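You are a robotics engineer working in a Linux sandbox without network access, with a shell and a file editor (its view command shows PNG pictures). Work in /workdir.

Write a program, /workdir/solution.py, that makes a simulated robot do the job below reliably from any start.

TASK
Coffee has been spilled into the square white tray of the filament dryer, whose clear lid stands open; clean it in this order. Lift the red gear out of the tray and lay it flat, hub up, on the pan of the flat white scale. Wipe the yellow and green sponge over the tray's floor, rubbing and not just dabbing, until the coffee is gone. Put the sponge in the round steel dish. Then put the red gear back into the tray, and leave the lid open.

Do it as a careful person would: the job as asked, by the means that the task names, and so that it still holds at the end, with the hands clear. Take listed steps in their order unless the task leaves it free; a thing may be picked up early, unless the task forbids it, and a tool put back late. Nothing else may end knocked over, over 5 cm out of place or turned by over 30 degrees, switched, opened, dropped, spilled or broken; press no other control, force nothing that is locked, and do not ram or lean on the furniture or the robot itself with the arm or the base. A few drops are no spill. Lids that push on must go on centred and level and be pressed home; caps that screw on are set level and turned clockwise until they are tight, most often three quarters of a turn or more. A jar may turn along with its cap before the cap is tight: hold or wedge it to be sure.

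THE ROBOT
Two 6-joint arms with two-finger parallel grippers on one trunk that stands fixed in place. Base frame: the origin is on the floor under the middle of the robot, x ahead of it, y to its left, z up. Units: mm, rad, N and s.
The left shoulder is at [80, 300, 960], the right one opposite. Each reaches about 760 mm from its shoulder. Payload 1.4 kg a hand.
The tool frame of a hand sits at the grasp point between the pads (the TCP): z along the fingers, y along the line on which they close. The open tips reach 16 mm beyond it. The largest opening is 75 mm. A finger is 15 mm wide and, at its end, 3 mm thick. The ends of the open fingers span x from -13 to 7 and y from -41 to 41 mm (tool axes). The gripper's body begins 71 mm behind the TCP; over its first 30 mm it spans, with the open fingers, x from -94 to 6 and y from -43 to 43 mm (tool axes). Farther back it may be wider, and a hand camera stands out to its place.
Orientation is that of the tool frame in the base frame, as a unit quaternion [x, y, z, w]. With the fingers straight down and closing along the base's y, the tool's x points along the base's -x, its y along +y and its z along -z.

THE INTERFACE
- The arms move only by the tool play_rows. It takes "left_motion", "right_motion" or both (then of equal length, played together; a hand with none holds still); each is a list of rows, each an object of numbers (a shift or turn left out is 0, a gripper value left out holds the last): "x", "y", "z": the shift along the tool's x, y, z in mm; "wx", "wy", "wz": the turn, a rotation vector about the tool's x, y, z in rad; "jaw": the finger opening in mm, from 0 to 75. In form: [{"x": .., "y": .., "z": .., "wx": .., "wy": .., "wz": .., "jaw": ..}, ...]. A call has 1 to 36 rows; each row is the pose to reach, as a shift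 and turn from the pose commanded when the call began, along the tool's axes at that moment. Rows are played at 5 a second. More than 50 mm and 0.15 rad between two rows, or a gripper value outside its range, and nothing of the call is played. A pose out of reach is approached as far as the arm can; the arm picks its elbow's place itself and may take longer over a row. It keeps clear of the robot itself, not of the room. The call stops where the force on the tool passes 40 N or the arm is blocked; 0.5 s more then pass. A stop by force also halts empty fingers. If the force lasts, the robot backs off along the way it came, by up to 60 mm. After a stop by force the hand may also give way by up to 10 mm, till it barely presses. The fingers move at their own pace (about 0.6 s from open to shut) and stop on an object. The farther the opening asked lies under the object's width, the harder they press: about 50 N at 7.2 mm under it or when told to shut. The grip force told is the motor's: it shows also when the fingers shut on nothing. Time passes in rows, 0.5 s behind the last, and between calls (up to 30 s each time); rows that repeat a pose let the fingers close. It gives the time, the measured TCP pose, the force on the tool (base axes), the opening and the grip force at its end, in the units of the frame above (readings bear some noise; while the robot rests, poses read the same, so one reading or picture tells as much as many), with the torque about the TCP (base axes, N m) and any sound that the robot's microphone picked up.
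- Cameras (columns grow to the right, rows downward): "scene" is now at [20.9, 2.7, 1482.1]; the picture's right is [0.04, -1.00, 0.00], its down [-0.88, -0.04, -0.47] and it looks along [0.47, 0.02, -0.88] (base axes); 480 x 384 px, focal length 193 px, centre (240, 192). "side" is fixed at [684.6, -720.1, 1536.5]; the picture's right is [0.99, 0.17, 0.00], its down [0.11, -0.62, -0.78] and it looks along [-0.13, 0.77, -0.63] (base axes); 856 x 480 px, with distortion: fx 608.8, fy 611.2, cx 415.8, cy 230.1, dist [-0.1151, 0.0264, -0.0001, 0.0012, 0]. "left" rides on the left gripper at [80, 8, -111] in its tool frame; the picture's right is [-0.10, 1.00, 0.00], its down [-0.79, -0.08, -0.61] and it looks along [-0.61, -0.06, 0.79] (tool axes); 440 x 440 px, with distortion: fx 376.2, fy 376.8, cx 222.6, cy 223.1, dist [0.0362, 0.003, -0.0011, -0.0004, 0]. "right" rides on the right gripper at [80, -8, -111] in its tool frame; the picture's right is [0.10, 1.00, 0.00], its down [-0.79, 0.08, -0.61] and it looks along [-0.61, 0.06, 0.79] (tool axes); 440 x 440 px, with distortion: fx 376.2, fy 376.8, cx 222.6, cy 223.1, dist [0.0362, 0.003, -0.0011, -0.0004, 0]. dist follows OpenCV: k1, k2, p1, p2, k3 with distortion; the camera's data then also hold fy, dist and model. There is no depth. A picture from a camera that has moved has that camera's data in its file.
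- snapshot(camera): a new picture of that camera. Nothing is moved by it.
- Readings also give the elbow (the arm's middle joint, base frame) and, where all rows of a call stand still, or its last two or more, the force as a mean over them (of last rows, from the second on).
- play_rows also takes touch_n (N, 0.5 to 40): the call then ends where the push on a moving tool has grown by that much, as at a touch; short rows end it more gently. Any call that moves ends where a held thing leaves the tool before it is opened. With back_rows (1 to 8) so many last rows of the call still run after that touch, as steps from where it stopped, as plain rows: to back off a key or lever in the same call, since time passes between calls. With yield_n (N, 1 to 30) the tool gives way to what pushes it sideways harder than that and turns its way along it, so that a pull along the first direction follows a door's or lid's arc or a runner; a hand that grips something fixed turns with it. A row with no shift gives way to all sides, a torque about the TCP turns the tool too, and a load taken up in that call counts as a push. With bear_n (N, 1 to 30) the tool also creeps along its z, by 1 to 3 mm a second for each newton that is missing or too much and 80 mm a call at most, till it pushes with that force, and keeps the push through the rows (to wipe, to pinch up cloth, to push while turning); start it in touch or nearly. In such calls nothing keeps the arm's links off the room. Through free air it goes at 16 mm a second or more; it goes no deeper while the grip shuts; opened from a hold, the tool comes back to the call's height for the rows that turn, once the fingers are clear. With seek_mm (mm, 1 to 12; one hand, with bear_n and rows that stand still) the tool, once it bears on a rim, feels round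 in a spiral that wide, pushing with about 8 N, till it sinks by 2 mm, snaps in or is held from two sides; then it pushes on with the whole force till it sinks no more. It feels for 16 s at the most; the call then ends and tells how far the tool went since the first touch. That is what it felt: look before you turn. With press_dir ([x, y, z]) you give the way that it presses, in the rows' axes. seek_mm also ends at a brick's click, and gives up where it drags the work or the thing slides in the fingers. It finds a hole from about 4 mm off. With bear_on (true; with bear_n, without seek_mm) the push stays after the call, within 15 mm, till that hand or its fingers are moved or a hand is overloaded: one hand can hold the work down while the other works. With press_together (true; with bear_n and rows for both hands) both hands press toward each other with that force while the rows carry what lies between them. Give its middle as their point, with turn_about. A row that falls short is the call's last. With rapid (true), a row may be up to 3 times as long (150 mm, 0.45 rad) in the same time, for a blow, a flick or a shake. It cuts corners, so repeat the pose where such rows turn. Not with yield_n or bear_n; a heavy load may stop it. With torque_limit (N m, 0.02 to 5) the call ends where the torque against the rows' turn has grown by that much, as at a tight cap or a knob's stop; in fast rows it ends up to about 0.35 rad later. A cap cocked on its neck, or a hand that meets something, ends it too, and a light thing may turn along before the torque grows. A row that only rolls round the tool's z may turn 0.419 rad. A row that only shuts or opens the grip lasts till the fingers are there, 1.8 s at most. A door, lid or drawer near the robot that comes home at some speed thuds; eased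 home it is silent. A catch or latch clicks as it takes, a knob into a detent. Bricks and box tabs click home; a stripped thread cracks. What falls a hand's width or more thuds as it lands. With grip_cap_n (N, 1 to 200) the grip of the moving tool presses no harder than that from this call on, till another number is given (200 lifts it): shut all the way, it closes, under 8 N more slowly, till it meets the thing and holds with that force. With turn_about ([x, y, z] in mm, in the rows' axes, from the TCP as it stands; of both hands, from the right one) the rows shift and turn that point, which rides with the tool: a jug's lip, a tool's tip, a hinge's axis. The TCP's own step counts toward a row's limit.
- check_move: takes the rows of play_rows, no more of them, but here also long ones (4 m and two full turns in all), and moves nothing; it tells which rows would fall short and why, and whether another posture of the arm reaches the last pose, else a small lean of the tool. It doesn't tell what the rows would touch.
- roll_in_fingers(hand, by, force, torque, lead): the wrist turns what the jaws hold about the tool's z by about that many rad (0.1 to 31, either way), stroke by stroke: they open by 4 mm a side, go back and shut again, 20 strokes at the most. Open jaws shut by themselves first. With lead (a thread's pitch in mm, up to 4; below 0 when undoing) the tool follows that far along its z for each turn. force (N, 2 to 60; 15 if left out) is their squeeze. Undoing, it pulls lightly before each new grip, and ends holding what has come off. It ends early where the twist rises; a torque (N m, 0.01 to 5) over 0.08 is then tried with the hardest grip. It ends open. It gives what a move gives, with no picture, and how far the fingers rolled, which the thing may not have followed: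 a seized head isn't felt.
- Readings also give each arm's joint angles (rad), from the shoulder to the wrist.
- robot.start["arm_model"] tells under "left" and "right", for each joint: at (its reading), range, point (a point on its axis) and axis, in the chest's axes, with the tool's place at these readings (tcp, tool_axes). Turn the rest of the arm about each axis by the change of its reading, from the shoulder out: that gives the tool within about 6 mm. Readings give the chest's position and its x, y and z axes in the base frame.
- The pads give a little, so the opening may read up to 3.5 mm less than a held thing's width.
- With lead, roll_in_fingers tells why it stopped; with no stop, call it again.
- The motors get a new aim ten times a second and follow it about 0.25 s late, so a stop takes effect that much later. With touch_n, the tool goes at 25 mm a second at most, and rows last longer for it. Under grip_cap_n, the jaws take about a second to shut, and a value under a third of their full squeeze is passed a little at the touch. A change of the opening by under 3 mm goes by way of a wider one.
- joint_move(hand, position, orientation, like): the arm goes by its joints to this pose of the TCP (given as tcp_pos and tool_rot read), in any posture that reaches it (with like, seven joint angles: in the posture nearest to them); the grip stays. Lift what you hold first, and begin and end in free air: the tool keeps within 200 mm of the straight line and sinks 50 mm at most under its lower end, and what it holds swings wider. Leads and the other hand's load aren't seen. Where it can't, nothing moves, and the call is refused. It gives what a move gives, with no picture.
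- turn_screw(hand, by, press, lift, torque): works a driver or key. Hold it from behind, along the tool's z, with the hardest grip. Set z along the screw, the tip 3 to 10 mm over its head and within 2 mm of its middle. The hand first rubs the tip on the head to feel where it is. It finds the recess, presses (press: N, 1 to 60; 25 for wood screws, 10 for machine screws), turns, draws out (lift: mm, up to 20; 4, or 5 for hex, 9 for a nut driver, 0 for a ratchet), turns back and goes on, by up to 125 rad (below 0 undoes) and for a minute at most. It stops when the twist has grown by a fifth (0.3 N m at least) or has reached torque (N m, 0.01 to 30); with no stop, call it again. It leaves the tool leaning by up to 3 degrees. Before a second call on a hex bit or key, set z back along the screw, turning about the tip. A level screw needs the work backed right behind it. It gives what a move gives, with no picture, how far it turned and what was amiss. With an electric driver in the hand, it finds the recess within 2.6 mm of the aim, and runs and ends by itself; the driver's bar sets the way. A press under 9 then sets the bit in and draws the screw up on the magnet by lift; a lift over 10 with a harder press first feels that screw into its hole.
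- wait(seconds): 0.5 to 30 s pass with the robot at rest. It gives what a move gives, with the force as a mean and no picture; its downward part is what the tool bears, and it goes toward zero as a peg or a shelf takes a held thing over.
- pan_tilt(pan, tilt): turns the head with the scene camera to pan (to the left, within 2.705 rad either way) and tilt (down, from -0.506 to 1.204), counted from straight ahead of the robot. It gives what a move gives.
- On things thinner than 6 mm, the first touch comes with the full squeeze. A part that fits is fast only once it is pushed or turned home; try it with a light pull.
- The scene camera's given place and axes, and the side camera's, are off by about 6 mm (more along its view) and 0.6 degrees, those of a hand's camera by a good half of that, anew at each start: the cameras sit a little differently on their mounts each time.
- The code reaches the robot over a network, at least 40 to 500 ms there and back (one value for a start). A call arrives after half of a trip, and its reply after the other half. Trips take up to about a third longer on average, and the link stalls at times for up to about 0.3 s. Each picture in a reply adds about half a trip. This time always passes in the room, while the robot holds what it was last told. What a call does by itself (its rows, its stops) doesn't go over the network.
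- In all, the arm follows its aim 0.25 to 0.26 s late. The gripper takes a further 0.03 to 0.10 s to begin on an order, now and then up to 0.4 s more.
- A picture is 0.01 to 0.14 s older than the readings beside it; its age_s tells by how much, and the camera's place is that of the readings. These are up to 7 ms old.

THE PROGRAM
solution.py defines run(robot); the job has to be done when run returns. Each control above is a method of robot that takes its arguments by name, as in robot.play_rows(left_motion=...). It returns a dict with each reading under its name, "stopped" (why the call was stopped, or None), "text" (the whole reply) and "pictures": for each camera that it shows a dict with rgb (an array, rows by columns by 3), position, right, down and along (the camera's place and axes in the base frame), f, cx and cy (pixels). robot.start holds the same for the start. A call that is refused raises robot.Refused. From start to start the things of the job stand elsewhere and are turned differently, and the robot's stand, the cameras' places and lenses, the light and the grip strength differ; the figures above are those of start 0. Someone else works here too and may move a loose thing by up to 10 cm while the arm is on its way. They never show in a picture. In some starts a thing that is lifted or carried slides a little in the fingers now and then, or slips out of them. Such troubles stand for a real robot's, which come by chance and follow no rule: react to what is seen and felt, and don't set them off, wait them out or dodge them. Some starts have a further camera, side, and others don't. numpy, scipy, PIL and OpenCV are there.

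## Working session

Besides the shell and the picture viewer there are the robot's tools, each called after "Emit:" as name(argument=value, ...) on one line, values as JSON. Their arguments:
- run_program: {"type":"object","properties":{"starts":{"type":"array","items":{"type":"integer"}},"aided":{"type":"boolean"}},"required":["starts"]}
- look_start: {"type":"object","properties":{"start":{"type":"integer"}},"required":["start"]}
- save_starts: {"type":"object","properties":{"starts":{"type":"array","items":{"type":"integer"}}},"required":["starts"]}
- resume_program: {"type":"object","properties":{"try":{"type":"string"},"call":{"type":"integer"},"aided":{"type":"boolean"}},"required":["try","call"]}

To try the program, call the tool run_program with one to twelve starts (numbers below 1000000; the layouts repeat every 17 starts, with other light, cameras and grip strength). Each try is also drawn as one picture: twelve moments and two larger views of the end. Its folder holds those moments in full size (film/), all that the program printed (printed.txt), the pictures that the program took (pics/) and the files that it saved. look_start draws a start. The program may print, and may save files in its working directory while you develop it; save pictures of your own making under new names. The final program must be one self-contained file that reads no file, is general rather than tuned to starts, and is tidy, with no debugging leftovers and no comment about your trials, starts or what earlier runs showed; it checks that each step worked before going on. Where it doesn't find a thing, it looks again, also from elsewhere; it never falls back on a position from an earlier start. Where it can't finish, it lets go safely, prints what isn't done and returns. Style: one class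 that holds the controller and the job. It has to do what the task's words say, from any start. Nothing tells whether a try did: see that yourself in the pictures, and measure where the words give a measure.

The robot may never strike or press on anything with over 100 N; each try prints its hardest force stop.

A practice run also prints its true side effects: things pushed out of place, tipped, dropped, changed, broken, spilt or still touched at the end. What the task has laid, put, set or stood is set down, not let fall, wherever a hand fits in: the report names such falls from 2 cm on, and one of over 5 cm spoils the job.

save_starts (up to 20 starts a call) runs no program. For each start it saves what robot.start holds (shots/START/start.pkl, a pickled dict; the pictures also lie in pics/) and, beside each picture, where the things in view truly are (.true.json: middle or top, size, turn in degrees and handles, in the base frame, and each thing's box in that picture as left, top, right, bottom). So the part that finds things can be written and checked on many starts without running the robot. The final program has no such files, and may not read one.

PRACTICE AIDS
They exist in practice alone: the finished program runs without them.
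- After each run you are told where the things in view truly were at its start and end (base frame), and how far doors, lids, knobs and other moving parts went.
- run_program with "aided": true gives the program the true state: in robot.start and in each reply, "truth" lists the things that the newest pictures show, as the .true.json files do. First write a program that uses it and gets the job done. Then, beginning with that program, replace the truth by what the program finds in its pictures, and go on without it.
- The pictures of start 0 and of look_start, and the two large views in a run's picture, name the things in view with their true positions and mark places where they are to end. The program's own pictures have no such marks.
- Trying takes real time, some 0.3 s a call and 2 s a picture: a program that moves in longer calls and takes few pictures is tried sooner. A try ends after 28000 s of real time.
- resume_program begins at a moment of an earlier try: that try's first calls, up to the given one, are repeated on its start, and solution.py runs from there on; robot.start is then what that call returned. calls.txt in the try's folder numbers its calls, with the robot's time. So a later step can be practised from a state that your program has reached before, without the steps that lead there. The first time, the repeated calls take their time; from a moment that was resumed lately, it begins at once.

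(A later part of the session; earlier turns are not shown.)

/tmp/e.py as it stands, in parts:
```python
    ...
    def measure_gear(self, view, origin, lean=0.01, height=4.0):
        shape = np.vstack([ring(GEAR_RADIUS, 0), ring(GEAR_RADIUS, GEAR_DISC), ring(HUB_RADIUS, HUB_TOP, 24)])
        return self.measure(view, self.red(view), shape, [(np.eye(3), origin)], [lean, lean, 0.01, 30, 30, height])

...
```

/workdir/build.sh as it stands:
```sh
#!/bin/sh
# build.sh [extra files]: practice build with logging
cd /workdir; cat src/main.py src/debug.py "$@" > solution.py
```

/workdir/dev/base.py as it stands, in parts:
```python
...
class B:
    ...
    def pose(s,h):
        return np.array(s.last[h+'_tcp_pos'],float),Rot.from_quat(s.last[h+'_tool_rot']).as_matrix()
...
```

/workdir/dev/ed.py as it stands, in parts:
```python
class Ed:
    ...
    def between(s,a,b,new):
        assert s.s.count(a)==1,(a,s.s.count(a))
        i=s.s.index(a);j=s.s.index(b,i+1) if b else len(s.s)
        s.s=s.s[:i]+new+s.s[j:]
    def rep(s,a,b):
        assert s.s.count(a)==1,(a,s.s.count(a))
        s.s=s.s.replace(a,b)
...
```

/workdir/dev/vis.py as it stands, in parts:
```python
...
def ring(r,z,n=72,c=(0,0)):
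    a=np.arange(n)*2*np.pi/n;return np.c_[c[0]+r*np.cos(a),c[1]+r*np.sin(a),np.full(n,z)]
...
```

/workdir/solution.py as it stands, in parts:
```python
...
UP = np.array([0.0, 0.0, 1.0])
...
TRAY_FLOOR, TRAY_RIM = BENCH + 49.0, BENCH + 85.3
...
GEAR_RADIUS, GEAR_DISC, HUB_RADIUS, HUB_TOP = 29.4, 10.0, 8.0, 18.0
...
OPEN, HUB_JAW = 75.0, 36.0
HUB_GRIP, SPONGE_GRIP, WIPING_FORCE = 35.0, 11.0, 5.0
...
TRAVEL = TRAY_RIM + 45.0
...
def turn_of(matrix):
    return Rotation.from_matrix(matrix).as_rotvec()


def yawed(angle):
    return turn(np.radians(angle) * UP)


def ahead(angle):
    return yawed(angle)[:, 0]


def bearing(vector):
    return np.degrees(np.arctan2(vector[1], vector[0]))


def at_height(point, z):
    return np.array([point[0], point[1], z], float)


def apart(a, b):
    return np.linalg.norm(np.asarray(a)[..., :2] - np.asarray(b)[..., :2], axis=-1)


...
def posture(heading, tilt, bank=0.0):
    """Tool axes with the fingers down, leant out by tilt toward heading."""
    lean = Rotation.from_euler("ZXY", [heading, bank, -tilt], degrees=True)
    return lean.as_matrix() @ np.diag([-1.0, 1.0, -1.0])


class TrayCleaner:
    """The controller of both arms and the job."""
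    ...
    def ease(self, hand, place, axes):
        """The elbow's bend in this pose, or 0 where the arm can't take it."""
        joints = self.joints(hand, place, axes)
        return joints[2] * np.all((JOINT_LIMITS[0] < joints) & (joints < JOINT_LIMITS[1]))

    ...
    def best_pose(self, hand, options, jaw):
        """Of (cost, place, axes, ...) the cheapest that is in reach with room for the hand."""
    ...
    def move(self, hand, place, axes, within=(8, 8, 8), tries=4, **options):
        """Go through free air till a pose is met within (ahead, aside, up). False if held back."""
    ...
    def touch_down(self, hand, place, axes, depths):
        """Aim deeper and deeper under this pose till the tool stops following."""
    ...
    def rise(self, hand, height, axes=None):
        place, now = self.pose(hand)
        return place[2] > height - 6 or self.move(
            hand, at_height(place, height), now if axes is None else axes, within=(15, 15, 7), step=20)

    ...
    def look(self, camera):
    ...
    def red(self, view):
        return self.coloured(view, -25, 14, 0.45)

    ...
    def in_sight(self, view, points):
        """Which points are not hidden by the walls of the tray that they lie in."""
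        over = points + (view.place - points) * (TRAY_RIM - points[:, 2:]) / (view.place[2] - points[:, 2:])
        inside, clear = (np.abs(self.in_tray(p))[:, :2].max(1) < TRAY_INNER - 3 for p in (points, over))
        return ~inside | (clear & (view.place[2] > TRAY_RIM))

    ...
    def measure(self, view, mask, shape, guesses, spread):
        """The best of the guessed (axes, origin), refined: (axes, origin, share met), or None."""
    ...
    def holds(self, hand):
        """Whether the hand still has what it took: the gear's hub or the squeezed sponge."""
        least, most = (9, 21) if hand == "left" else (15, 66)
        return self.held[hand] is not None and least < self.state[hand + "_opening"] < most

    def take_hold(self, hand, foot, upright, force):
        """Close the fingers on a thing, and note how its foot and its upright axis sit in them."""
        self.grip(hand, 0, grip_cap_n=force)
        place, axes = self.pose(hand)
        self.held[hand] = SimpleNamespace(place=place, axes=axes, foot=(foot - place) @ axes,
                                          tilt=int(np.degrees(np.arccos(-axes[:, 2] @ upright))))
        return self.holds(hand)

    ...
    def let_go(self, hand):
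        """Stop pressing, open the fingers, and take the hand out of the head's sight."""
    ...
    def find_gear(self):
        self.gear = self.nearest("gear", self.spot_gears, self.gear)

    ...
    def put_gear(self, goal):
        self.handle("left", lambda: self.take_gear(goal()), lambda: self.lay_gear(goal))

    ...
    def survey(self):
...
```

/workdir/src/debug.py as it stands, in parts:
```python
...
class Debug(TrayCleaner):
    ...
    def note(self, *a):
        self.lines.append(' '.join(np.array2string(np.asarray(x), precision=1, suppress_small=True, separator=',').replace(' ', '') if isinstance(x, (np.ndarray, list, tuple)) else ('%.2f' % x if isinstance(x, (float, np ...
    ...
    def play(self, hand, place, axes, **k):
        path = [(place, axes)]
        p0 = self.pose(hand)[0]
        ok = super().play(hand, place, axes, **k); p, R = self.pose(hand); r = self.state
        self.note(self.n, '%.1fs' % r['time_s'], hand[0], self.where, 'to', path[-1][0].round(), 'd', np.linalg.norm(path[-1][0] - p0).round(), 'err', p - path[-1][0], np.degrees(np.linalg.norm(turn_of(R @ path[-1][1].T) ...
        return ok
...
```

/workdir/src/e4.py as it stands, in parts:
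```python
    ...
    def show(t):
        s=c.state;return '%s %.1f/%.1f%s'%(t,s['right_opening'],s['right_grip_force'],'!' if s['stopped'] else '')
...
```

View /workdir/v/a.png

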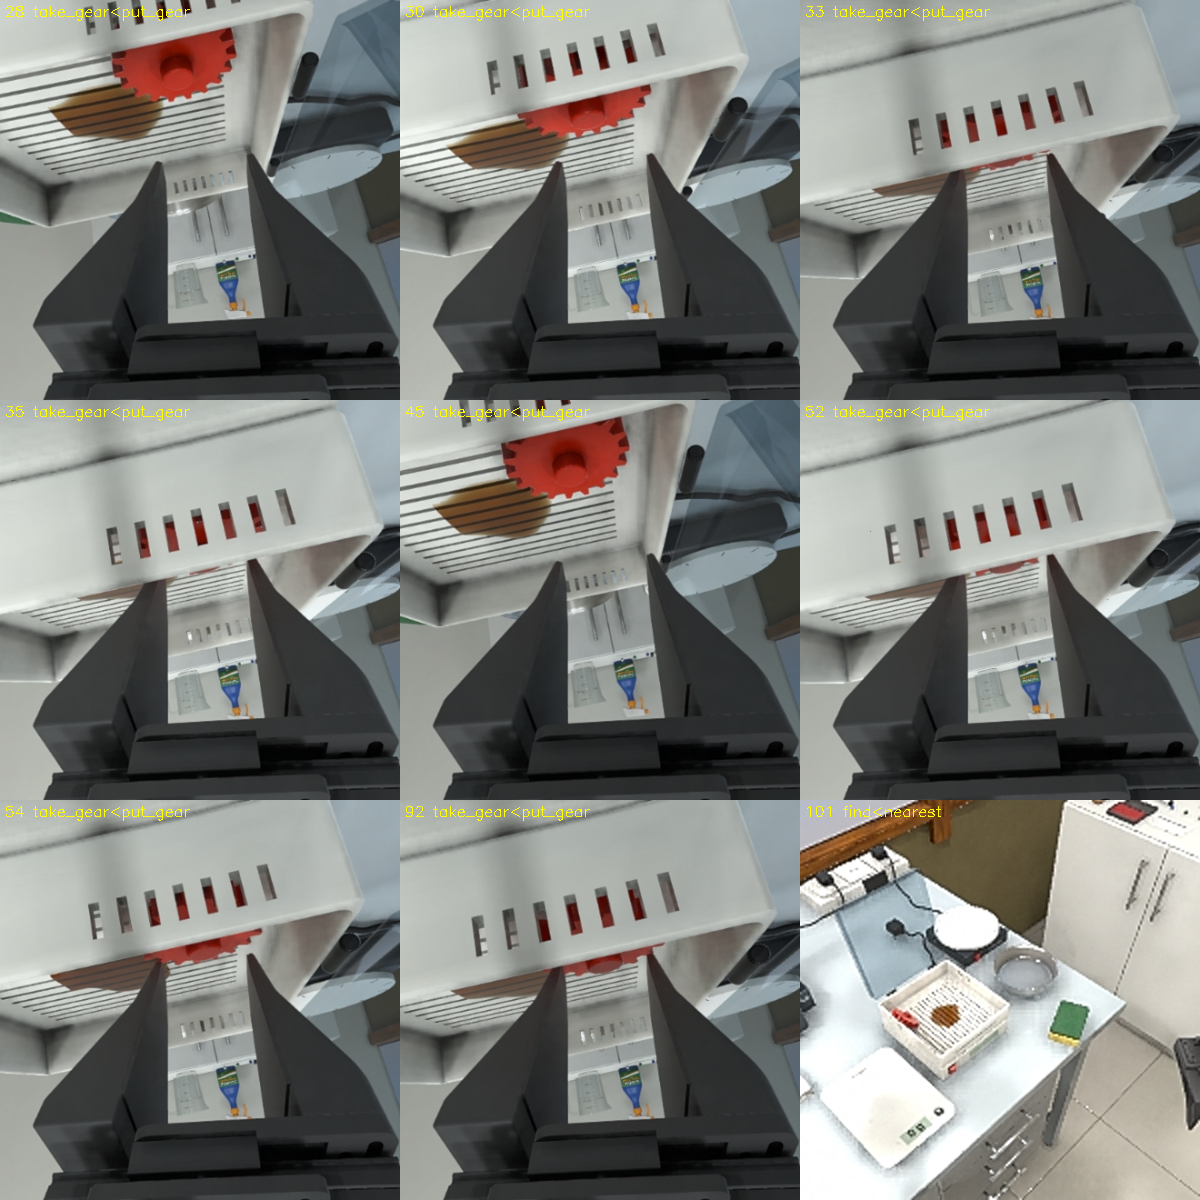

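View /workdir/runs/020_start30028/film.png

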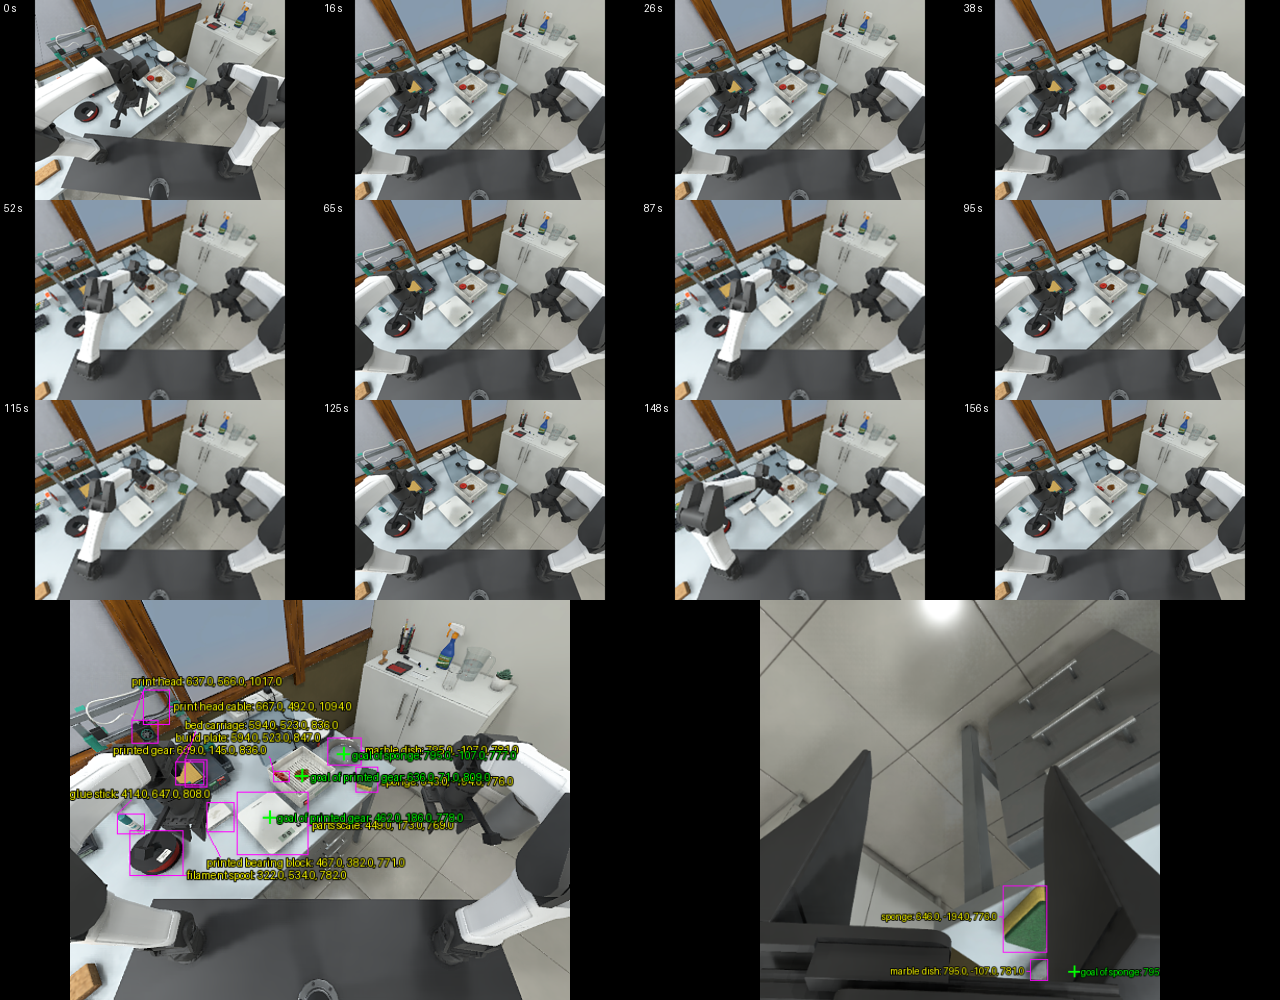

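```bash
cd /workdir; diff src/main_v4.py src/main.py; cat dev/cover.py; cat src/e5.py; python - <<'E'
import glob,re,numpy as np
# displacements by the other person
for run in sorted(glob.glob('runs/01[4-9]_*')+glob.glob('runs/020_*')):
    try:T=open(run+'/log.txt').read().splitlines()
    except: continue
    g=[np.array(eval(l.split()[2])) for l in T if l.startswith('    find gear')]
    t=[np.array(eval(l.split()[2])) for l in T if l.startswith('    find tray')]
    if len(g)>5: print(run[5:], t[0][:2], *[tuple(x[:2].round().astype(int)) for x in g[1:]])
E
```

```text
40,41c40,43
< FINGER = np.vstack([np.linspace([5, 2, 16], [6, 11, -35], 6), np.linspace([6, 11, -35], [6, 24, -60], 4),
<                     np.linspace([-3, 2, 16], [-45, 5, -35], 6), np.linspace([-45, 5, -35], [-70, 24, -60], 4)])
---
> FINGER = np.vstack([np.linspace([5, 2, 16], [6, 11, -35], 6),
>                     np.linspace([6, 11, -35], [6, 24, -60], 4),
>                     np.linspace([-3, 2, 16], [-45, 5, -35], 6),
>                     np.linspace([-45, 5, -35], [-70, 24, -60], 4)])
416c418,419
<         return self.spots(view, self.spongy(view), level, SPONGE[2] / 2, 1.1 * SPONGE[0] * SPONGE[1], SPONGE[0])
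---
>         length, width, height = SPONGE
>         return self.spots(view, self.spongy(view), level, height / 2, 1.1 * length * width, length)
790c793
<         """A posture that suits both the gear's place and its goal."""
---
>         """A posture that suits both the gear's place and its goal; a bent elbow steers more finely."""
796,797c799,803
<                     if self.ease("left", self.over_hub(goal, axes), axes) > 0.45:
<                         options.append((tilt + abs(swing) / 3 + bank, self.over_hub(self.gear, axes), axes))
---
>                     places = [self.over_hub(point, axes) for point in (self.gear, goal)]
>                     bend = min(self.ease("left", place, axes) for place in places)
>                     cost = tilt + 2 * max(tilt - 38, 0) + abs(swing) / 3 + bank + 60 * max(0.85 - bend, 0)
>                     if bend:
>                         options.append((cost, places[0], axes))
978c984
<         for goal in places + [places[-2], place]:
---
>         for goal in places + places[-2::-1] + [place]:
import sys,pickle;sys.path[:0]=['dev','src']
from geo import truth
from main import *
seen=set()
for s in range(17):
    T=truth(s);r=pickle.load(open(f'shots/{s}/start.pkl','rb'))
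    c=TrayCleaner(SimpleNamespace(start=r))
    c.tray=np.array(T['dryer chamber']['top'],float);c.tray_yaw=-45.;c.pan=np.array(T['parts scale pan']['top'],float);c.pan_yaw=45.;c.dish=at_height(T['marble dish']['centre'],DISH_FLOOR)
    key=tuple(c.tray.round())
    if key in seen: continue
    seen.add(key)
    g0=at_height(T['printed gear']['centre'],TRAY_FLOOR);home=(g0+c.tray)/2
    print('layout',s,c.tray,'gear in tray',c.in_tray(g0).round(),'chest',r['chest position'])
    rows=[]
    for y in (60,45,20,-20,-60):
        row=''
        for x in (-60,-45,-20,20,60):
            c.gear=c.from_tray(x,y)
            try: A=c.gear_posture(c.pan);row+=' %2d/%2d/%.1f'%(np.degrees(np.arccos(-A[2,2])),min(c.clearance(c.over_hub(c.gear,A),A,HUB_JAW),99),c.ease('left',c.over_hub(c.gear,A),A))
            except RuntimeError: row+='  --  '
        row+='   |'
        for x in (-100,0,80,120):
            p=c.pan+yawed(-45)@[x*.8,y*1.6,0];c.gear=at_height(p,c.level_at(p))
            try: A=c.gear_posture(home);row+=' %2d/%2d/%.1f'%(np.degrees(np.arccos(-A[2,2])),min(c.clearance(c.over_hub(c.gear,A),A,HUB_JAW),99),c.ease('left',c.over_hub(c.gear,A),A))
            except RuntimeError: row+='  --  '
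        print(row)

def experiment(c):
    # practice only: let go once on the way, to try the recovery
    seed=int(abs(sum(c.state['left_tcp_pos'])*10+sum(c.state['right_tcp_pos'])*130))
    rng=np.random.default_rng(seed)
    plan={'left':[int(rng.integers(2)),float(rng.uniform(.05,.9))],'right':[int(rng.integers(2)),float(rng.uniform(.05,1))]}
    print(plan)
    base=Debug.play
    def play(self,hand,place,axes,**k):
        p,R=self.pose(hand)
        if self.holds(hand) and apart(p,place)>90 and plan[hand]:
            plan[hand][0]-=1
            if plan[hand][0]<0:
                s=plan[hand][1];plan[hand]=None
                base(self,hand,p+s*(place-p),turn(s*turn_of(axes@R.T))@R,**k)
                self.grip(hand,36 if hand=='left' else 75);self.grip(hand,0);self.take_aim();self.note('    DROPPED',hand,self.pose(hand)[0])
                return False
        return base(self,hand,place,axes,**k)
    Debug.play=play
    c.job()
014_start2001 [561.8  64.3] (np.int64(560), np.int64(126)) (np.int64(535), np.int64(54)) (np.int64(405), np.int64(179)) (np.int64(405), np.int64(179)) (np.int64(555), np.int64(84))
015_start1108 [573.   66.9] (np.int64(573), np.int64(131)) (np.int64(526), np.int64(56)) (np.int64(400), np.int64(184)) (np.int64(400), np.int64(185)) (np.int64(573), np.int64(96))
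015_start1111 [639.6  72.1] (np.int64(638), np.int64(136)) (np.int64(465), np.int64(193)) (np.int64(465), np.int64(194)) (np.int64(465), np.int64(193)) (np.int64(636), np.int64(102))
016_start412 [560.5  79.4] (np.int64(559), np.int64(143)) (np.int64(403), np.int64(188)) (np.int64(377), np.int64(191)) (np.int64(377), np.int64(192)) (np.int64(552), np.int64(105))
016_start414 [654.6  67.6] (np.int64(655), np.int64(130)) (np.int64(520), np.int64(165)) (np.int64(487), np.int64(177)) (np.int64(487), np.int64(178)) (np.int64(661), np.int64(96))
016_start415 [560.7   7.1] (np.int64(555), np.int64(71)) (np.int64(385), np.int64(113)) (np.int64(385), np.int64(113)) (np.int64(408), np.int64(102)) (np.int64(552), np.int64(43))
019_start30006 [545.   38.7] (np.int64(543), np.int64(103)) (np.int64(544), np.int64(102)) (np.int64(372), np.int64(156)) (np.int64(372), np.int64(156)) (np.int64(549), np.int64(68)) (np.int64(549), np.int64(68))
019_start30007 [498.5  65.4] (np.int64(496), np.int64(127)) (np.int64(329), np.int64(184)) (np.int64(329), np.int64(184)) (np.int64(502), np.int64(96)) (np.int64(502), np.int64(96))
019_start30008 [562.   61.5] (np.int64(560), np.int64(125)) (np.int64(386), np.int64(172)) (np.int64(386), np.int64(172)) (np.int64(434), np.int64(195)) (np.int64(559), np.int64(93)) (np.int64(560), np.int64(93))
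019_start30009 [564.1  68.8] (np.int64(562), np.int64(133)) (np.int64(394), np.int64(187)) (np.int64(394), np.int64(187)) (np.int64(330), np.int64(165)) (np.int64(563), np.int64(97)) (np.int64(563), np.int64(97))
019_start30010 [607.   29.3] (np.int64(605), np.int64(93)) (np.int64(432), np.int64(144)) (np.int64(432), np.int64(143)) (np.int64(610), np.int64(55)) (np.int64(610), np.int64(55))
019_start30011 [638.4  66. ] (np.int64(636), np.int64(130)) (np.int64(472), np.int64(185)) (np.int64(472), np.int64(185)) (np.int64(642), np.int64(98)) (np.int64(642), np.int64(98))
019_start30012 [564.9  10.9] (np.int64(563), np.int64(73)) (np.int64(404), np.int64(119)) (np.int64(404), np.int64(119)) (np.int64(566), np.int64(42)) (np.int64(567), np.int64(41))
019_start30013 [532.3 106.6] (np.int64(530), np.int64(172)) (np.int64(350), np.int64(218)) (np.int64(350), np.int64(218)) (np.int64(274), np.int64(166)) (np.int64(534), np.int64(136)) (np.int64(534), np.int64(137))
019_start30014 [604.8  32.6] (np.int64(603), np.int64(97)) (np.int64(434), np.int64(146)) (np.int64(434), np.int64(146)) (np.int64(609), np.int64(64)) (np.int64(609), np.int64(64))
019_start30015 [521.5 101.2] (np.int64(516), np.int64(165)) (np.int64(346), np.int64(216)) (np.int64(346), np.int64(215)) (np.int64(517), np.int64(134)) (np.int64(517), np.int64(134))
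019_start30016 [525.8 110.4] (np.int64(524), np.int64(171)) (np.int64(353), np.int64(214)) (np.int64(353), np.int64(214)) (np.int64(524), np.int64(136)) (np.int64(524), np.int64(136))
019_start30017 [568.3  83.2] (np.int64(566), np.int64(147)) (np.int64(402), np.int64(201)) (np.int64(402), np.int64(202)) (np.int64(571), np.int64(111)) (np.int64(571), np.int64(111))
020_start30018 [532.7  31.5] (np.int64(531), np.int64(95)) (np.int64(362), np.int64(146)) (np.int64(362), np.int64(146)) (np.int64(533), np.int64(60)) (np.int64(533), np.int64(60))
020_start30019 [527.5  35.6] (np.int64(526), np.int64(100)) (np.int64(361), np.int64(158)) (np.int64(362), np.int64(158)) (np.int64(534), np.int64(70)) (np.int64(534), np.int64(71))
020_start30020 [562.5  70.8] (np.int64(558), np.int64(133)) (np.int64(391), np.int64(165)) (np.int64(391), np.int64(165)) (np.int64(562), np.int64(98)) (np.int64(562), np.int64(98))
020_start30021 [610.8  32.6] (np.int64(608), np.int64(95)) (np.int64(652), np.int64(31)) (np.int64(653), np.int64(31)) (np.int64(660), np.int64(28)) (np.int64(660), np.int64(26)) (np.int64(674), np.int64(21)) (np.int64(674), np.int64(20))
020_start30022 [564.8  58.6] (np.int64(565), np.int64(123)) (np.int64(397), np.int64(176)) (np.int64(397), np.int64(176)) (np.int64(560), np.int64(80)) (np.int64(560), np.int64(80))
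020_start30023 [527.5  26.8] (np.int64(528), np.int64(87)) (np.int64(354), np.int64(125)) (np.int64(354), np.int64(124)) (np.int64(532), np.int64(45)) (np.int64(532), np.int64(45))
020_start30027 [598.5  39.8] (np.int64(600), np.int64(100)) (np.int64(441), np.int64(141)) (np.int64(441), np.int64(141)) (np.int64(606), np.int64(65)) (np.int64(606), np.int64(65))
020_start30028 [637.9  75.7] (np.int64(640), np.int64(138)) (np.int64(644), np.int64(139)) (np.int64(652), np.int64(135)) (np.int64(652), np.int64(134)) (np.int64(655), np.int64(162))
020_start30029 [572.5  -2.4] (np.int64(573), np.int64(56)) (np.int64(556), np.int64(-23)) (np.int64(416), np.int64(100)) (np.int64(416), np.int64(99)) (np.int64(576), np.int64(27)) (np.int64(576), np.int64(27))
020_start30031 [598.6  29.4] (np.int64(597), np.int64(91)) (np.int64(559), np.int64(9)) (np.int64(437), np.int64(135)) (np.int64(437), np.int64(135)) (np.int64(600), np.int64(54)) (np.int64(600), np.int64(54))
```

```bash
cd /workdir; python - <<'E'
import glob,re,numpy as np
for run in sorted(glob.glob('runs/01[4-9]_*')+glob.glob('runs/020_*')):
    try:T=open(run+'/log.txt').read().splitlines()
    except: continue
    out=[];tilt=None;tool=None
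    for l in T:
        w=l.split()
        if l.startswith('    best_pose') and 'tilt' in w: tilt=float(w[w.index('tilt')+1])
        if l.startswith('    measure') : tool=np.array(eval(w[-1])) if 'tool' in w else None
        if l.startswith('    grip') and w[2]=='0' and float(w[3])<22:
            s=''
            if tool is not None:
                t=np.radians(tilt);c1=np.array([5,0,16])-tool
                s='a%+.1f u%+.1f'%(-c1[0]*np.cos(t)+c1[2]*np.sin(t),-c1[0]*np.sin(t)-c1[2]*np.cos(t)-10)
            out.append('%s/%s t%.0f %s'%(w[3],w[4],tilt,s))
    print(run[5:],' | '.join(out))
E
```

```text
014_start1000 14.50/28.30 t12  | 14.70/31.60 t14 
014_start10009 14.70/30.60 t12  | 14.90/31.70 t14 
014_start2001 14.70/29.90 t16  | 14.70/29.60 t16 
014_start3002 15.00/32.80 t12  | 14.40/29.00 t12 
014_start4003 14.80/29.60 t12 
014_start5004 14.60/34.20 t42  | 15.00/27.00 t40 
014_start6005 14.80/29.40 t18  | 14.60/29.20 t20 
014_start7006 14.70/30.00 t12  | 14.70/30.80 t12 
014_start8007 14.40/29.70 t16  | 14.40/30.00 t18 
014_start9008 14.80/28.20 t20  | 14.80/28.40 t22 
015_start1105 14.60/29.60 t16 a-4.2 u-1.3 | 14.60/30.10 t20 a-2.8 u-0.5
015_start1108 14.70/33.50 t12 a-4.5 u-1.7 | 14.50/33.10 t18 a-2.4 u-1.0
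015_start1110 14.30/29.10 t28 a-1.7 u+0.2 | 14.70/29.30 t30 a-0.8 u+1.2
015_start1111 14.70/34.70 t36  | 14.40/33.90 t40 a+0.4 u+1.4
015_start1117 15.00/30.50 t16 a-3.5 u+1.7 | 14.80/29.80 t18 a-3.9 u+0.1
015_start4003 14.50/28.40 t12 a-4.3 u-2.7 | 14.30/29.10 t12 a-2.8 u-1.1
016_start410 14.40/31.10 t12 a-4.0 u-2.4 | 0.00/0.00 t35 a-7.5 u+6.0
016_start411 14.50/30.40 t16 a-2.7 u+0.8 | 0.00/17.40 t16 a-2.7 u+0.8 | 14.60/30.70 t14 a-4.0 u-1.0 | 0.00/0.00 t52 a-4.7 u+8.9
016_start412 14.80/29.90 t16 a-2.6 u+0.2 | 0.10/4.90 t16 a-2.6 u+0.2 | 14.70/33.90 t12 a-3.5 u+0.7 | 0.00/0.00 t43 a-4.5 u+9.8 | 14.80/33.70 t18 a-4.7 u+0.7
016_start413 14.50/32.60 t26 a-1.3 u-1.1 | 0.00/0.10 t62 a-18.2 u+4.5
016_start414 14.80/35.30 t38  | 0.00/4.60 t38  | 14.50/34.40 t12 a-1.1 u+0.4 | 0.20/0.20 t45 a-14.1 u+11.3 | 14.90/27.40 t40 a-0.3 u+0.9
016_start415 14.40/34.50 t22 a-1.4 u+2.0 | 0.00/11.50 t42 a-9.6 u+6.8 | 14.70/32.90 t22 a-1.4 u+0.0 | 0.00/13.20 t22 a-1.4 u+0.0 | 14.80/34.90 t22 a-2.0 u+0.3
019_start30006 0.20/0.00 t12 a-5.5 u-1.4 | 14.50/29.90 t12 a-3.4 u-0.6 | 14.60/30.00 t14 a-4.2 u-0.9
019_start30007 14.50/31.40 t12 a-4.3 u-2.4 | 14.50/30.40 t12 a-4.3 u-1.4
019_start30008 14.70/30.30 t16 a-4.1 u-0.4 | 14.60/30.30 t18 a-2.4 u-0.1
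019_start30009 14.70/33.70 t16 a-0.4 u-0.0 | 14.40/29.90 t18 a-3.8 u-0.4
019_start30010 14.60/29.20 t26 a+1.2 u+0.6 | 14.60/28.80 t28 a-1.2 u+0.6
019_start30011 14.60/35.20 t38  | 14.30/31.60 t40 a+1.4 u-0.3
019_start30012 14.50/34.80 t24 a-3.0 u-1.1 | 14.70/34.10 t26 a-2.2 u-0.5
019_start30013 14.60/29.10 t12 a-6.1 u-0.8 | 14.40/31.90 t12 a-4.4 u-0.2
019_start30014 14.80/33.50 t30 a-0.5 u+0.3 | 14.60/29.20 t32 a-1.2 u-0.0
019_start30015 14.70/30.00 t12 a-4.5 u-1.9 | 14.40/29.30 t12 a-5.2 u-1.1
019_start30016 14.60/32.10 t12 a-4.1 u-0.4 | 14.50/31.60 t12 a-3.6 u-0.8
019_start30017 14.60/29.60 t16 a-1.8 u+0.2 | 14.50/29.60 t16 a-3.6 u+0.3
020_start30018 14.70/30.60 t20 a-2.8 u-0.7 | 14.70/30.30 t22 a-2.4 u+0.9
020_start30019 14.70/31.70 t18 a-2.0 u+0.3 | 14.80/31.90 t22 a-2.2 u-0.3
020_start30020 14.70/28.10 t26 a-0.4 u-0.3 | 14.40/28.70 t28 a-1.3 u+0.2
020_start30021 
020_start30022 14.80/29.60 t24 a-2.1 u-1.5 | 14.70/29.50 t26 a-2.4 u-1.3
020_start30023 14.50/30.00 t20 a-3.2 u-1.7 | 14.60/29.70 t22 a-1.6 u-1.2
020_start30027 14.70/28.60 t36  | 14.40/28.90 t36 a+0.3 u+1.1
020_start30028 15.30/31.70 t39  | 15.30/33.50 t39 
020_start30029 14.80/33.20 t34 a-0.2 u-0.2 | 14.40/35.10 t32 a-0.6 u+0.5
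020_start30031 14.60/33.00 t36 a+1.1 u-0.1 | 14.40/29.20 t38 a+0.1 u+1.5
```

```bash
cd /workdir; cp src/main.py src/main_v5.py; python - <<'E'
import sys;sys.path.insert(0,'dev')
from ed import Ed
with Ed() as e:
    e.rep('''FINGERTIP = np.array([[5.0, 0.0, 16.0], [-3.0, 0.0, 16.0]])
''','''FINGERTIPS = np.array([[x, y, 16.0] for x in (5, -3) for y in (-HUB_JAW / 2, HUB_JAW / 2)])
''')
    e.between('''    @staticmethod
    def over_hub''','''    def lay_gear''','''    @staticmethod
    def over_hub(gear, axes):
        """The tool's place with the hub between its fingertips, and these on the disc."""
        return at_height(gear - axes @ [-1.0, 0.0, 9.5], gear[2] + GEAR_DISC - (FINGERTIPS @ axes[2]).min())

    def gear_posture(self, goal):
        """A posture that suits both the gear's place and its goal; a bent elbow steers more finely."""
        options = []
        for swing in range(-45, 61, 15):
            for tilt in range(12, 54, 2):
                for bank in (0, 8):
                    axes = posture(self.tray_yaw + swing, tilt, bank)
                    places = [self.over_hub(point, axes) for point in (self.gear, goal)]
                    bend = min(self.ease("left", place, axes) for place in places)
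                    cost = tilt + 2 * max(tilt - 28, 0) + abs(swing) / 3 + 3 * bank + 50 * max(0.8 - bend, 0)
                    if bend > 0.4:
                        options.append((cost, places[0], axes))
        best = self.best_pose("left", options, HUB_JAW)
        if best is None:
            raise RuntimeError("the gear lies where the hand can't get at it")
        return best[2]

    def follow_gear(self):
        """Measure the gear anew with the hand's camera. False if it isn't where it should show."""
        view = self.look("left")
        seen = self.measure_gear(view, self.gear)
        if self.in_sight(view, ring(GEAR_RADIUS, GEAR_DISC) + self.gear).mean() < 0.3:
            return True
        if seen is not None and (seen[2] > 0.42 or apart(seen[1], self.gear) < 4):
            self.gear = seen[1]
        return seen is not None

    def take_gear(self, goal):
        """Stand the fingertips on the gear's disc, steering by the hand's camera, and pinch the hub."""
        self.find_gear()
        hand, axes, planned = "left", self.gear_posture(goal), self.gear
        level = yawed(bearing(axes[:, 1]) - 90)
        if not (self.rise(hand, TRAVEL)
                and self.move(hand, at_height(self.gear - 10 * level[:, 0], TRAVEL), axes, jaw=HUB_JAW)):
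            return False
        heights = [22, 9, 0]
        for _ in range(10):
            if not self.follow_gear() or apart(self.gear, planned) > 20:
                return False
            place, tool = self.over_hub(self.gear, axes), self.pose(hand)[0]
            if not heights:
                if np.all(np.abs((tool - place) @ level) < (2.8, 7, 5)):
                    return self.take_hold(hand, self.gear, UP, HUB_GRIP)
                heights = [9, 0]
            height = heights.pop(0)
            if tool[2] > TRAY_RIM + 25 and self.gear[2] < TRAY_FLOOR - 15:
                self.move(hand, at_height(place, TRAY_RIM + 15), axes)
            if height:
                moved = self.move(hand, place + height * UP, axes, within=(1.5, 4, 4), step=15)
            else:
                moved = (self.play(hand, place, axes, step=8)
                         and self.play(hand, *self.pose(hand), push=-SEATING_FORCE * UP))
            if not moved:
                return False
        return False

''')
    e.rep('HUB_GRIP, SPONGE_GRIP, WIPING_FORCE = 35.0, 11.0, 5.0','HUB_GRIP, SPONGE_GRIP, SEATING_FORCE, WIPING_FORCE = 35.0, 11.0, 1.5, 5.0')
E
cat dev/ed.py; cat src/e4.py | head -30; python dev/cover.py
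```

```text
class Ed:
    def __init__(s,f='/workdir/src/main.py'): s.f=f;s.s=open(f).read()
    def between(s,a,b,new):
        assert s.s.count(a)==1,(a,s.s.count(a))
        i=s.s.index(a);j=s.s.index(b,i+1) if b else len(s.s)
        s.s=s.s[:i]+new+s.s[j:]
    def rep(s,a,b):
        assert s.s.count(a)==1,(a,s.s.count(a))
        s.s=s.s.replace(a,b)
    def __enter__(s): return s
    def __exit__(s,t,*a):
        if t is None: compile(s.s,s.f,'exec');open(s.f,'w').write(s.s)

def resume(c, run):
    st=_pickle.load(open(f'/workdir/runs/{run}/state.pkl','rb'))
    for k in ('aim','drag','trim','n','truth'): st.pop(k)
    c.__dict__.update(st)
def experiment(c):
    resume(c,'009_start308');h='right';p,R=c.pose(h)
    def show(t):
        s=c.state;return '%s %.1f/%.1f%s'%(t,s['right_opening'],s['right_grip_force'],'!' if s['stopped'] else '')
    for jaw,opt in ((52,{}),(46,{}),(41,{}),(36,{}),(0,dict(grip_cap_n=6)),(0,dict(grip_cap_n=9))):
        o=[f'{jaw} {opt}']
        c.grip(h,jaw,**opt);o.append(show('grip'))
        for k in range(2): c.call('play_rows',right_motion=[{'z':0.}]*2);o.append(show(''))
        c.play(h,[(p+25*UP,R)],step=15);o.append(show('up'));c.look(h)
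        c.play(h,[(p,R)],step=15);o.append(show('down'))
        c.grip(h,75)
        print(' '.join(o))
layout 0 [566.  71. 809.] gear in tray [-45.  45.   0.] chest [-0.0, -0.1, 960.0]
 21/ 5/0.8 23/ 7/0.8 28/ 8/0.8 31/ 8/0.6 37/ 9/0.4   | 26/76/2.0 26/64/1.7 26/13/1.5 37/ 7/1.6
 20/16/0.8 21/20/0.8 27/20/0.8 29/22/0.6 37/ 9/0.5   | 26/94/2.0 26/75/1.8 26/28/1.5 37/ 7/1.7
 15/17/0.8 20/29/0.8 26/44/0.8 29/44/0.6 36/14/0.6   | 26/94/2.2 26/89/1.9 26/28/1.7 37/ 7/1.8
 12/19/0.8 15/32/0.8 21/44/0.8 27/44/0.7 34/19/0.6   | 26/94/2.3 26/89/2.1 26/28/1.8 37/ 7/1.9
 12/ 6/0.9 12/ 6/0.8 17/ 5/0.8 27/ 8/0.8 31/ 5/0.6   | 26/94/2.5 26/89/2.2 26/34/1.9 26/15/1.8
layout 1 [530.  35. 809.] gear in tray [-45.  45.   0.] chest [0.0, 0.1, 960.0]
 15/ 5/0.8 17/ 5/0.8 23/ 7/0.8 29/ 8/0.7 36/ 8/0.6   | 20/91/2.1 20/52/1.8 20/ 9/1.5 37/ 7/1.7
 14/18/0.8 17/20/0.8 21/20/0.8 27/20/0.6 36/14/0.6   | 20/99/2.1 20/64/1.8 20/22/1.6 37/ 7/1.8
 12/19/0.8 15/32/0.8 20/44/0.8 27/44/0.7 34/19/0.6   | 20/99/2.2 20/77/1.9 20/22/1.6 37/ 7/1.9
 12/19/0.9 12/34/0.8 17/45/0.8 26/44/0.8 31/22/0.6   | 20/99/2.3 20/77/2.0 20/22/1.7 37/ 7/2.0
 12/ 6/1.0 12/ 6/0.9 15/ 5/0.8 25/ 7/0.8 31/ 8/0.7   | 20/99/2.4 20/77/2.1 20/27/1.8 20/13/1.6
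layout 2 [495.  71. 809.] gear in tray [-45.  45.   0.] chest [0.1, -0.1, 959.9]
 12/ 6/1.1 12/ 6/1.0 12/ 6/0.8 21/ 5/0.8 28/ 8/0.7   | 12/94/2.1 12/37/1.8 20/10/1.7 37/ 7/1.9
 12/19/1.1 12/20/1.0 12/20/0.8 20/20/0.8 27/20/0.7   | 12/99/2.2 12/53/1.9 12/13/1.6 37/ 7/2.0
 12/19/1.2 12/34/1.1 12/45/0.9 17/45/0.8 27/20/0.8   | 12/99/2.3 12/60/2.0 12/13/1.7 37/ 7/2.1
 12/19/1.3 12/34/1.2 12/45/1.0 15/45/0.8 24/19/0.8   | 12/99/2.4 12/60/2.1 12/13/1.8 37/ 7/2.2
 12/ 6/1.3 12/ 6/1.2 12/ 6/1.1 14/ 6/0.8 21/ 5/0.8   | 12/99/2.4 12/60/2.1 12/20/1.8 12/ 9/1.7
layout 5 [601.  35. 809.] gear in tray [-45.  45.   0.] chest [-0.0, 0.2, 960.0]
 28/ 7/0.7 29/ 8/0.7 34/ 8/0.6 42/ 9/0.6 51/ 3/0.6   | 29/66/1.9 29/66/1.6 29/15/1.3 37/ 8/1.4
 27/12/0.7 27/20/0.5 31/23/0.6 39/23/0.5 50/ 3/0.6   | 29/84/2.0 29/83/1.7 29/33/1.4 37/ 8/1.4
 27/12/0.8 27/25/0.7 31/43/0.6 37/27/0.6 48/ 3/0.6   | 29/84/2.1 29/84/1.8 29/33/1.5 37/ 8/1.6
 24/14/0.8 26/26/0.8 27/44/0.6 36/35/0.5 45/ 3/0.6   | 29/84/2.3 29/84/1.9 29/33/1.7 37/ 8/1.7
 20/ 5/0.8 25/ 7/0.8 27/ 5/0.7 34/ 5/0.6 44/ 2/0.6   | 29/84/2.4 29/84/2.0 29/39/1.7 29/15/1.6
layout 6 [636.  71. 809.] gear in tray [-45.  45.   0.] chest [-0.1, 0.1, 960.1]
 31/ 6/0.6 34/ 8/0.6 39/ 9/0.6 48/ 9/0.6  --     | 34/56/1.9 34/56/1.6 34/26/1.3 39/ 8/1.2
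 31/10/0.6 31/17/0.5 37/23/0.6 46/15/0.6 52/ 3/0.4   | 34/74/1.9 34/74/1.7 34/30/1.4 39/ 8/1.3
 27/12/0.6 29/18/0.6 36/33/0.7 44/17/0.6 51/ 3/0.5   | 34/74/2.1 34/74/1.8 34/30/1.5 39/ 8/1.4
 27/12/0.8 27/25/0.6 31/43/0.6 39/23/0.6 48/ 3/0.6   | 34/74/2.2 34/74/2.0 34/30/1.7 39/ 8/1.6
 25/ 7/0.8 27/ 5/0.8 27/ 5/0.6 37/ 5/0.6 45/ 3/0.5   | 34/74/2.4 34/74/2.1 34/46/1.8 34/15/1.6
layout 7 [566.   0. 809.] gear in tray [-45.  45.   0.] chest [-0.2, 0.0, 960.0]
 25/ 7/0.8 28/ 8/0.8 31/ 8/0.7 37/ 9/0.6 48/ 3/0.6   | 27/71/2.0 27/68/1.7 27/14/1.5 37/ 7/1.5
 26/13/0.8 27/20/0.8 29/20/0.6 37/19/0.6 46/ 3/0.6   | 27/89/2.1 27/79/1.8 27/30/1.5 37/ 7/1.6
 21/15/0.8 26/26/0.8 27/44/0.6 36/35/0.6 45/ 3/0.6   | 27/89/2.2 27/89/1.9 27/30/1.6 37/ 7/1.7
 20/16/0.8 24/27/0.8 27/44/0.8 34/38/0.6 44/ 2/0.7   | 27/89/2.3 27/89/2.0 27/30/1.7 37/ 7/1.8
 17/ 5/0.8 21/ 5/0.8 27/ 8/0.8 34/ 8/0.6 39/ 4/0.5   | 27/89/2.3 27/89/2.0 27/37/1.7 27/15/1.6
layout 8 [530. 106. 809.] gear in tray [-45.  45.   0.] chest [-0.0, -0.1, 960.1]
 12/ 6/0.9 14/ 6/0.8 17/ 5/0.8 25/ 7/0.8 31/ 8/0.7   | 14/94/2.0 14/40/1.7 20/ 9/1.6 37/ 6/1.8
 12/19/0.9 12/20/0.8 17/20/0.8 26/20/0.8 29/20/0.6   | 14/99/2.0 14/55/1.8 14/14/1.5 37/ 6/1.9
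 12/19/1.0 12/34/0.9 14/45/0.8 24/44/0.8 27/20/0.6   | 14/99/2.2 14/64/1.9 14/14/1.6 37/ 6/2.0
 12/19/1.2 12/34/1.1 12/45/0.9 20/44/0.8 27/20/0.8   | 14/99/2.3 14/64/2.0 14/14/1.8 37/ 6/2.1
 12/ 6/1.2 12/ 6/1.2 12/ 6/1.0 15/ 5/0.8 27/ 8/0.8   | 14/99/2.4 14/64/2.1 14/21/1.9 14/10/1.7
```

```bash
cd /workdir; python - <<'E'
import sys;sys.path.insert(0,'dev')
from ed import Ed
with Ed() as e:
    e.between('''    def follow_gear''','''    def take_gear''','''    def follow_gear(self, doubt):
        """Measure the gear anew with the hand's camera. False if it doesn't show where it should."""
        view = self.look("left")
        seen = self.measure_gear(view, self.gear)
        if seen is None:
            return self.in_sight(view, ring(GEAR_RADIUS, GEAR_DISC) + self.gear).mean() < 0.6
        if seen[2] > 0.45 or apart(seen[1], self.gear) < doubt:
            self.gear = seen[1]
        return True

''')
    e.rep('''        for _ in range(10):
            if not self.follow_gear() or''','''        for look in range(10):
            if not self.follow_gear(3 if look else 160) or''')
E
cat > src/e6.py <<'E'

def experiment(c):
    # practice only: how much the hub pinch tolerates
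    c.survey(); c.put_gear(c.on_pan)
    h='left'; base=TrayCleaner.over_hub
    for tilt,off in ((44,0),(44,-3),(44,3),(44,-5),(44,5),(44,7),(44,-7),(20,-5),(20,5)):
        A=posture(c.tray_yaw,tilt)
        c.gear_posture=lambda goal:A
        c.over_hub=lambda g,a:base(g,a)+off*ahead(c.tray_yaw)
        c.note('#### tilt',tilt,'off',off)
        c.gear=c.pan
        if c.take_gear(c.pan):
            p,R=c.pose(h);g=(c.gear-p)@R;c1=np.array([5,0,16])-g;t=np.radians(tilt)
            o='tilt %d off %d a %.1f u %.1f open %.1f'%(tilt,off,-c1[0]*np.cos(t)+c1[2]*np.sin(t),-c1[0]*np.sin(t)-c1[2]*np.cos(t)-10,c.state['left_opening'])
            c.move(h,p+17*UP,R,step=15)
            for k in range(3):
                c.play(h,p+17*UP+40*ahead(c.tray_yaw+90*k),R,step=45); c.play(h,p+17*UP,R,step=45)
            shape = np.vstack([ring(GEAR_RADIUS, 0), ring(GEAR_RADIUS, GEAR_DISC), ring(HUB_RADIUS, HUB_TOP, 24)])
            v=c.look(h);q,Q=c.pose(h)
            s=c.measure(v,c.red(v),shape,[(np.eye(3),q+Q@g)],[.3,.3,.01,10,10,10])
            print(o,'after',c.state['left_opening'],None if s is None else (np.degrees(turn_of(s[0])@yawed(c.tray_yaw)).round(),((s[1]-q)@Q-g).round(1),round(s[2],2)))
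            if c.holds(h): c.touch_down(h,c.pan-A@c.held[h].foot,A,(0,8))
        else: print('tilt',tilt,'off',off,'not taken',c.state['left_opening'])
        c.let_go(h)
E
./build.sh src/e6.py
```

```text
(no output)
```

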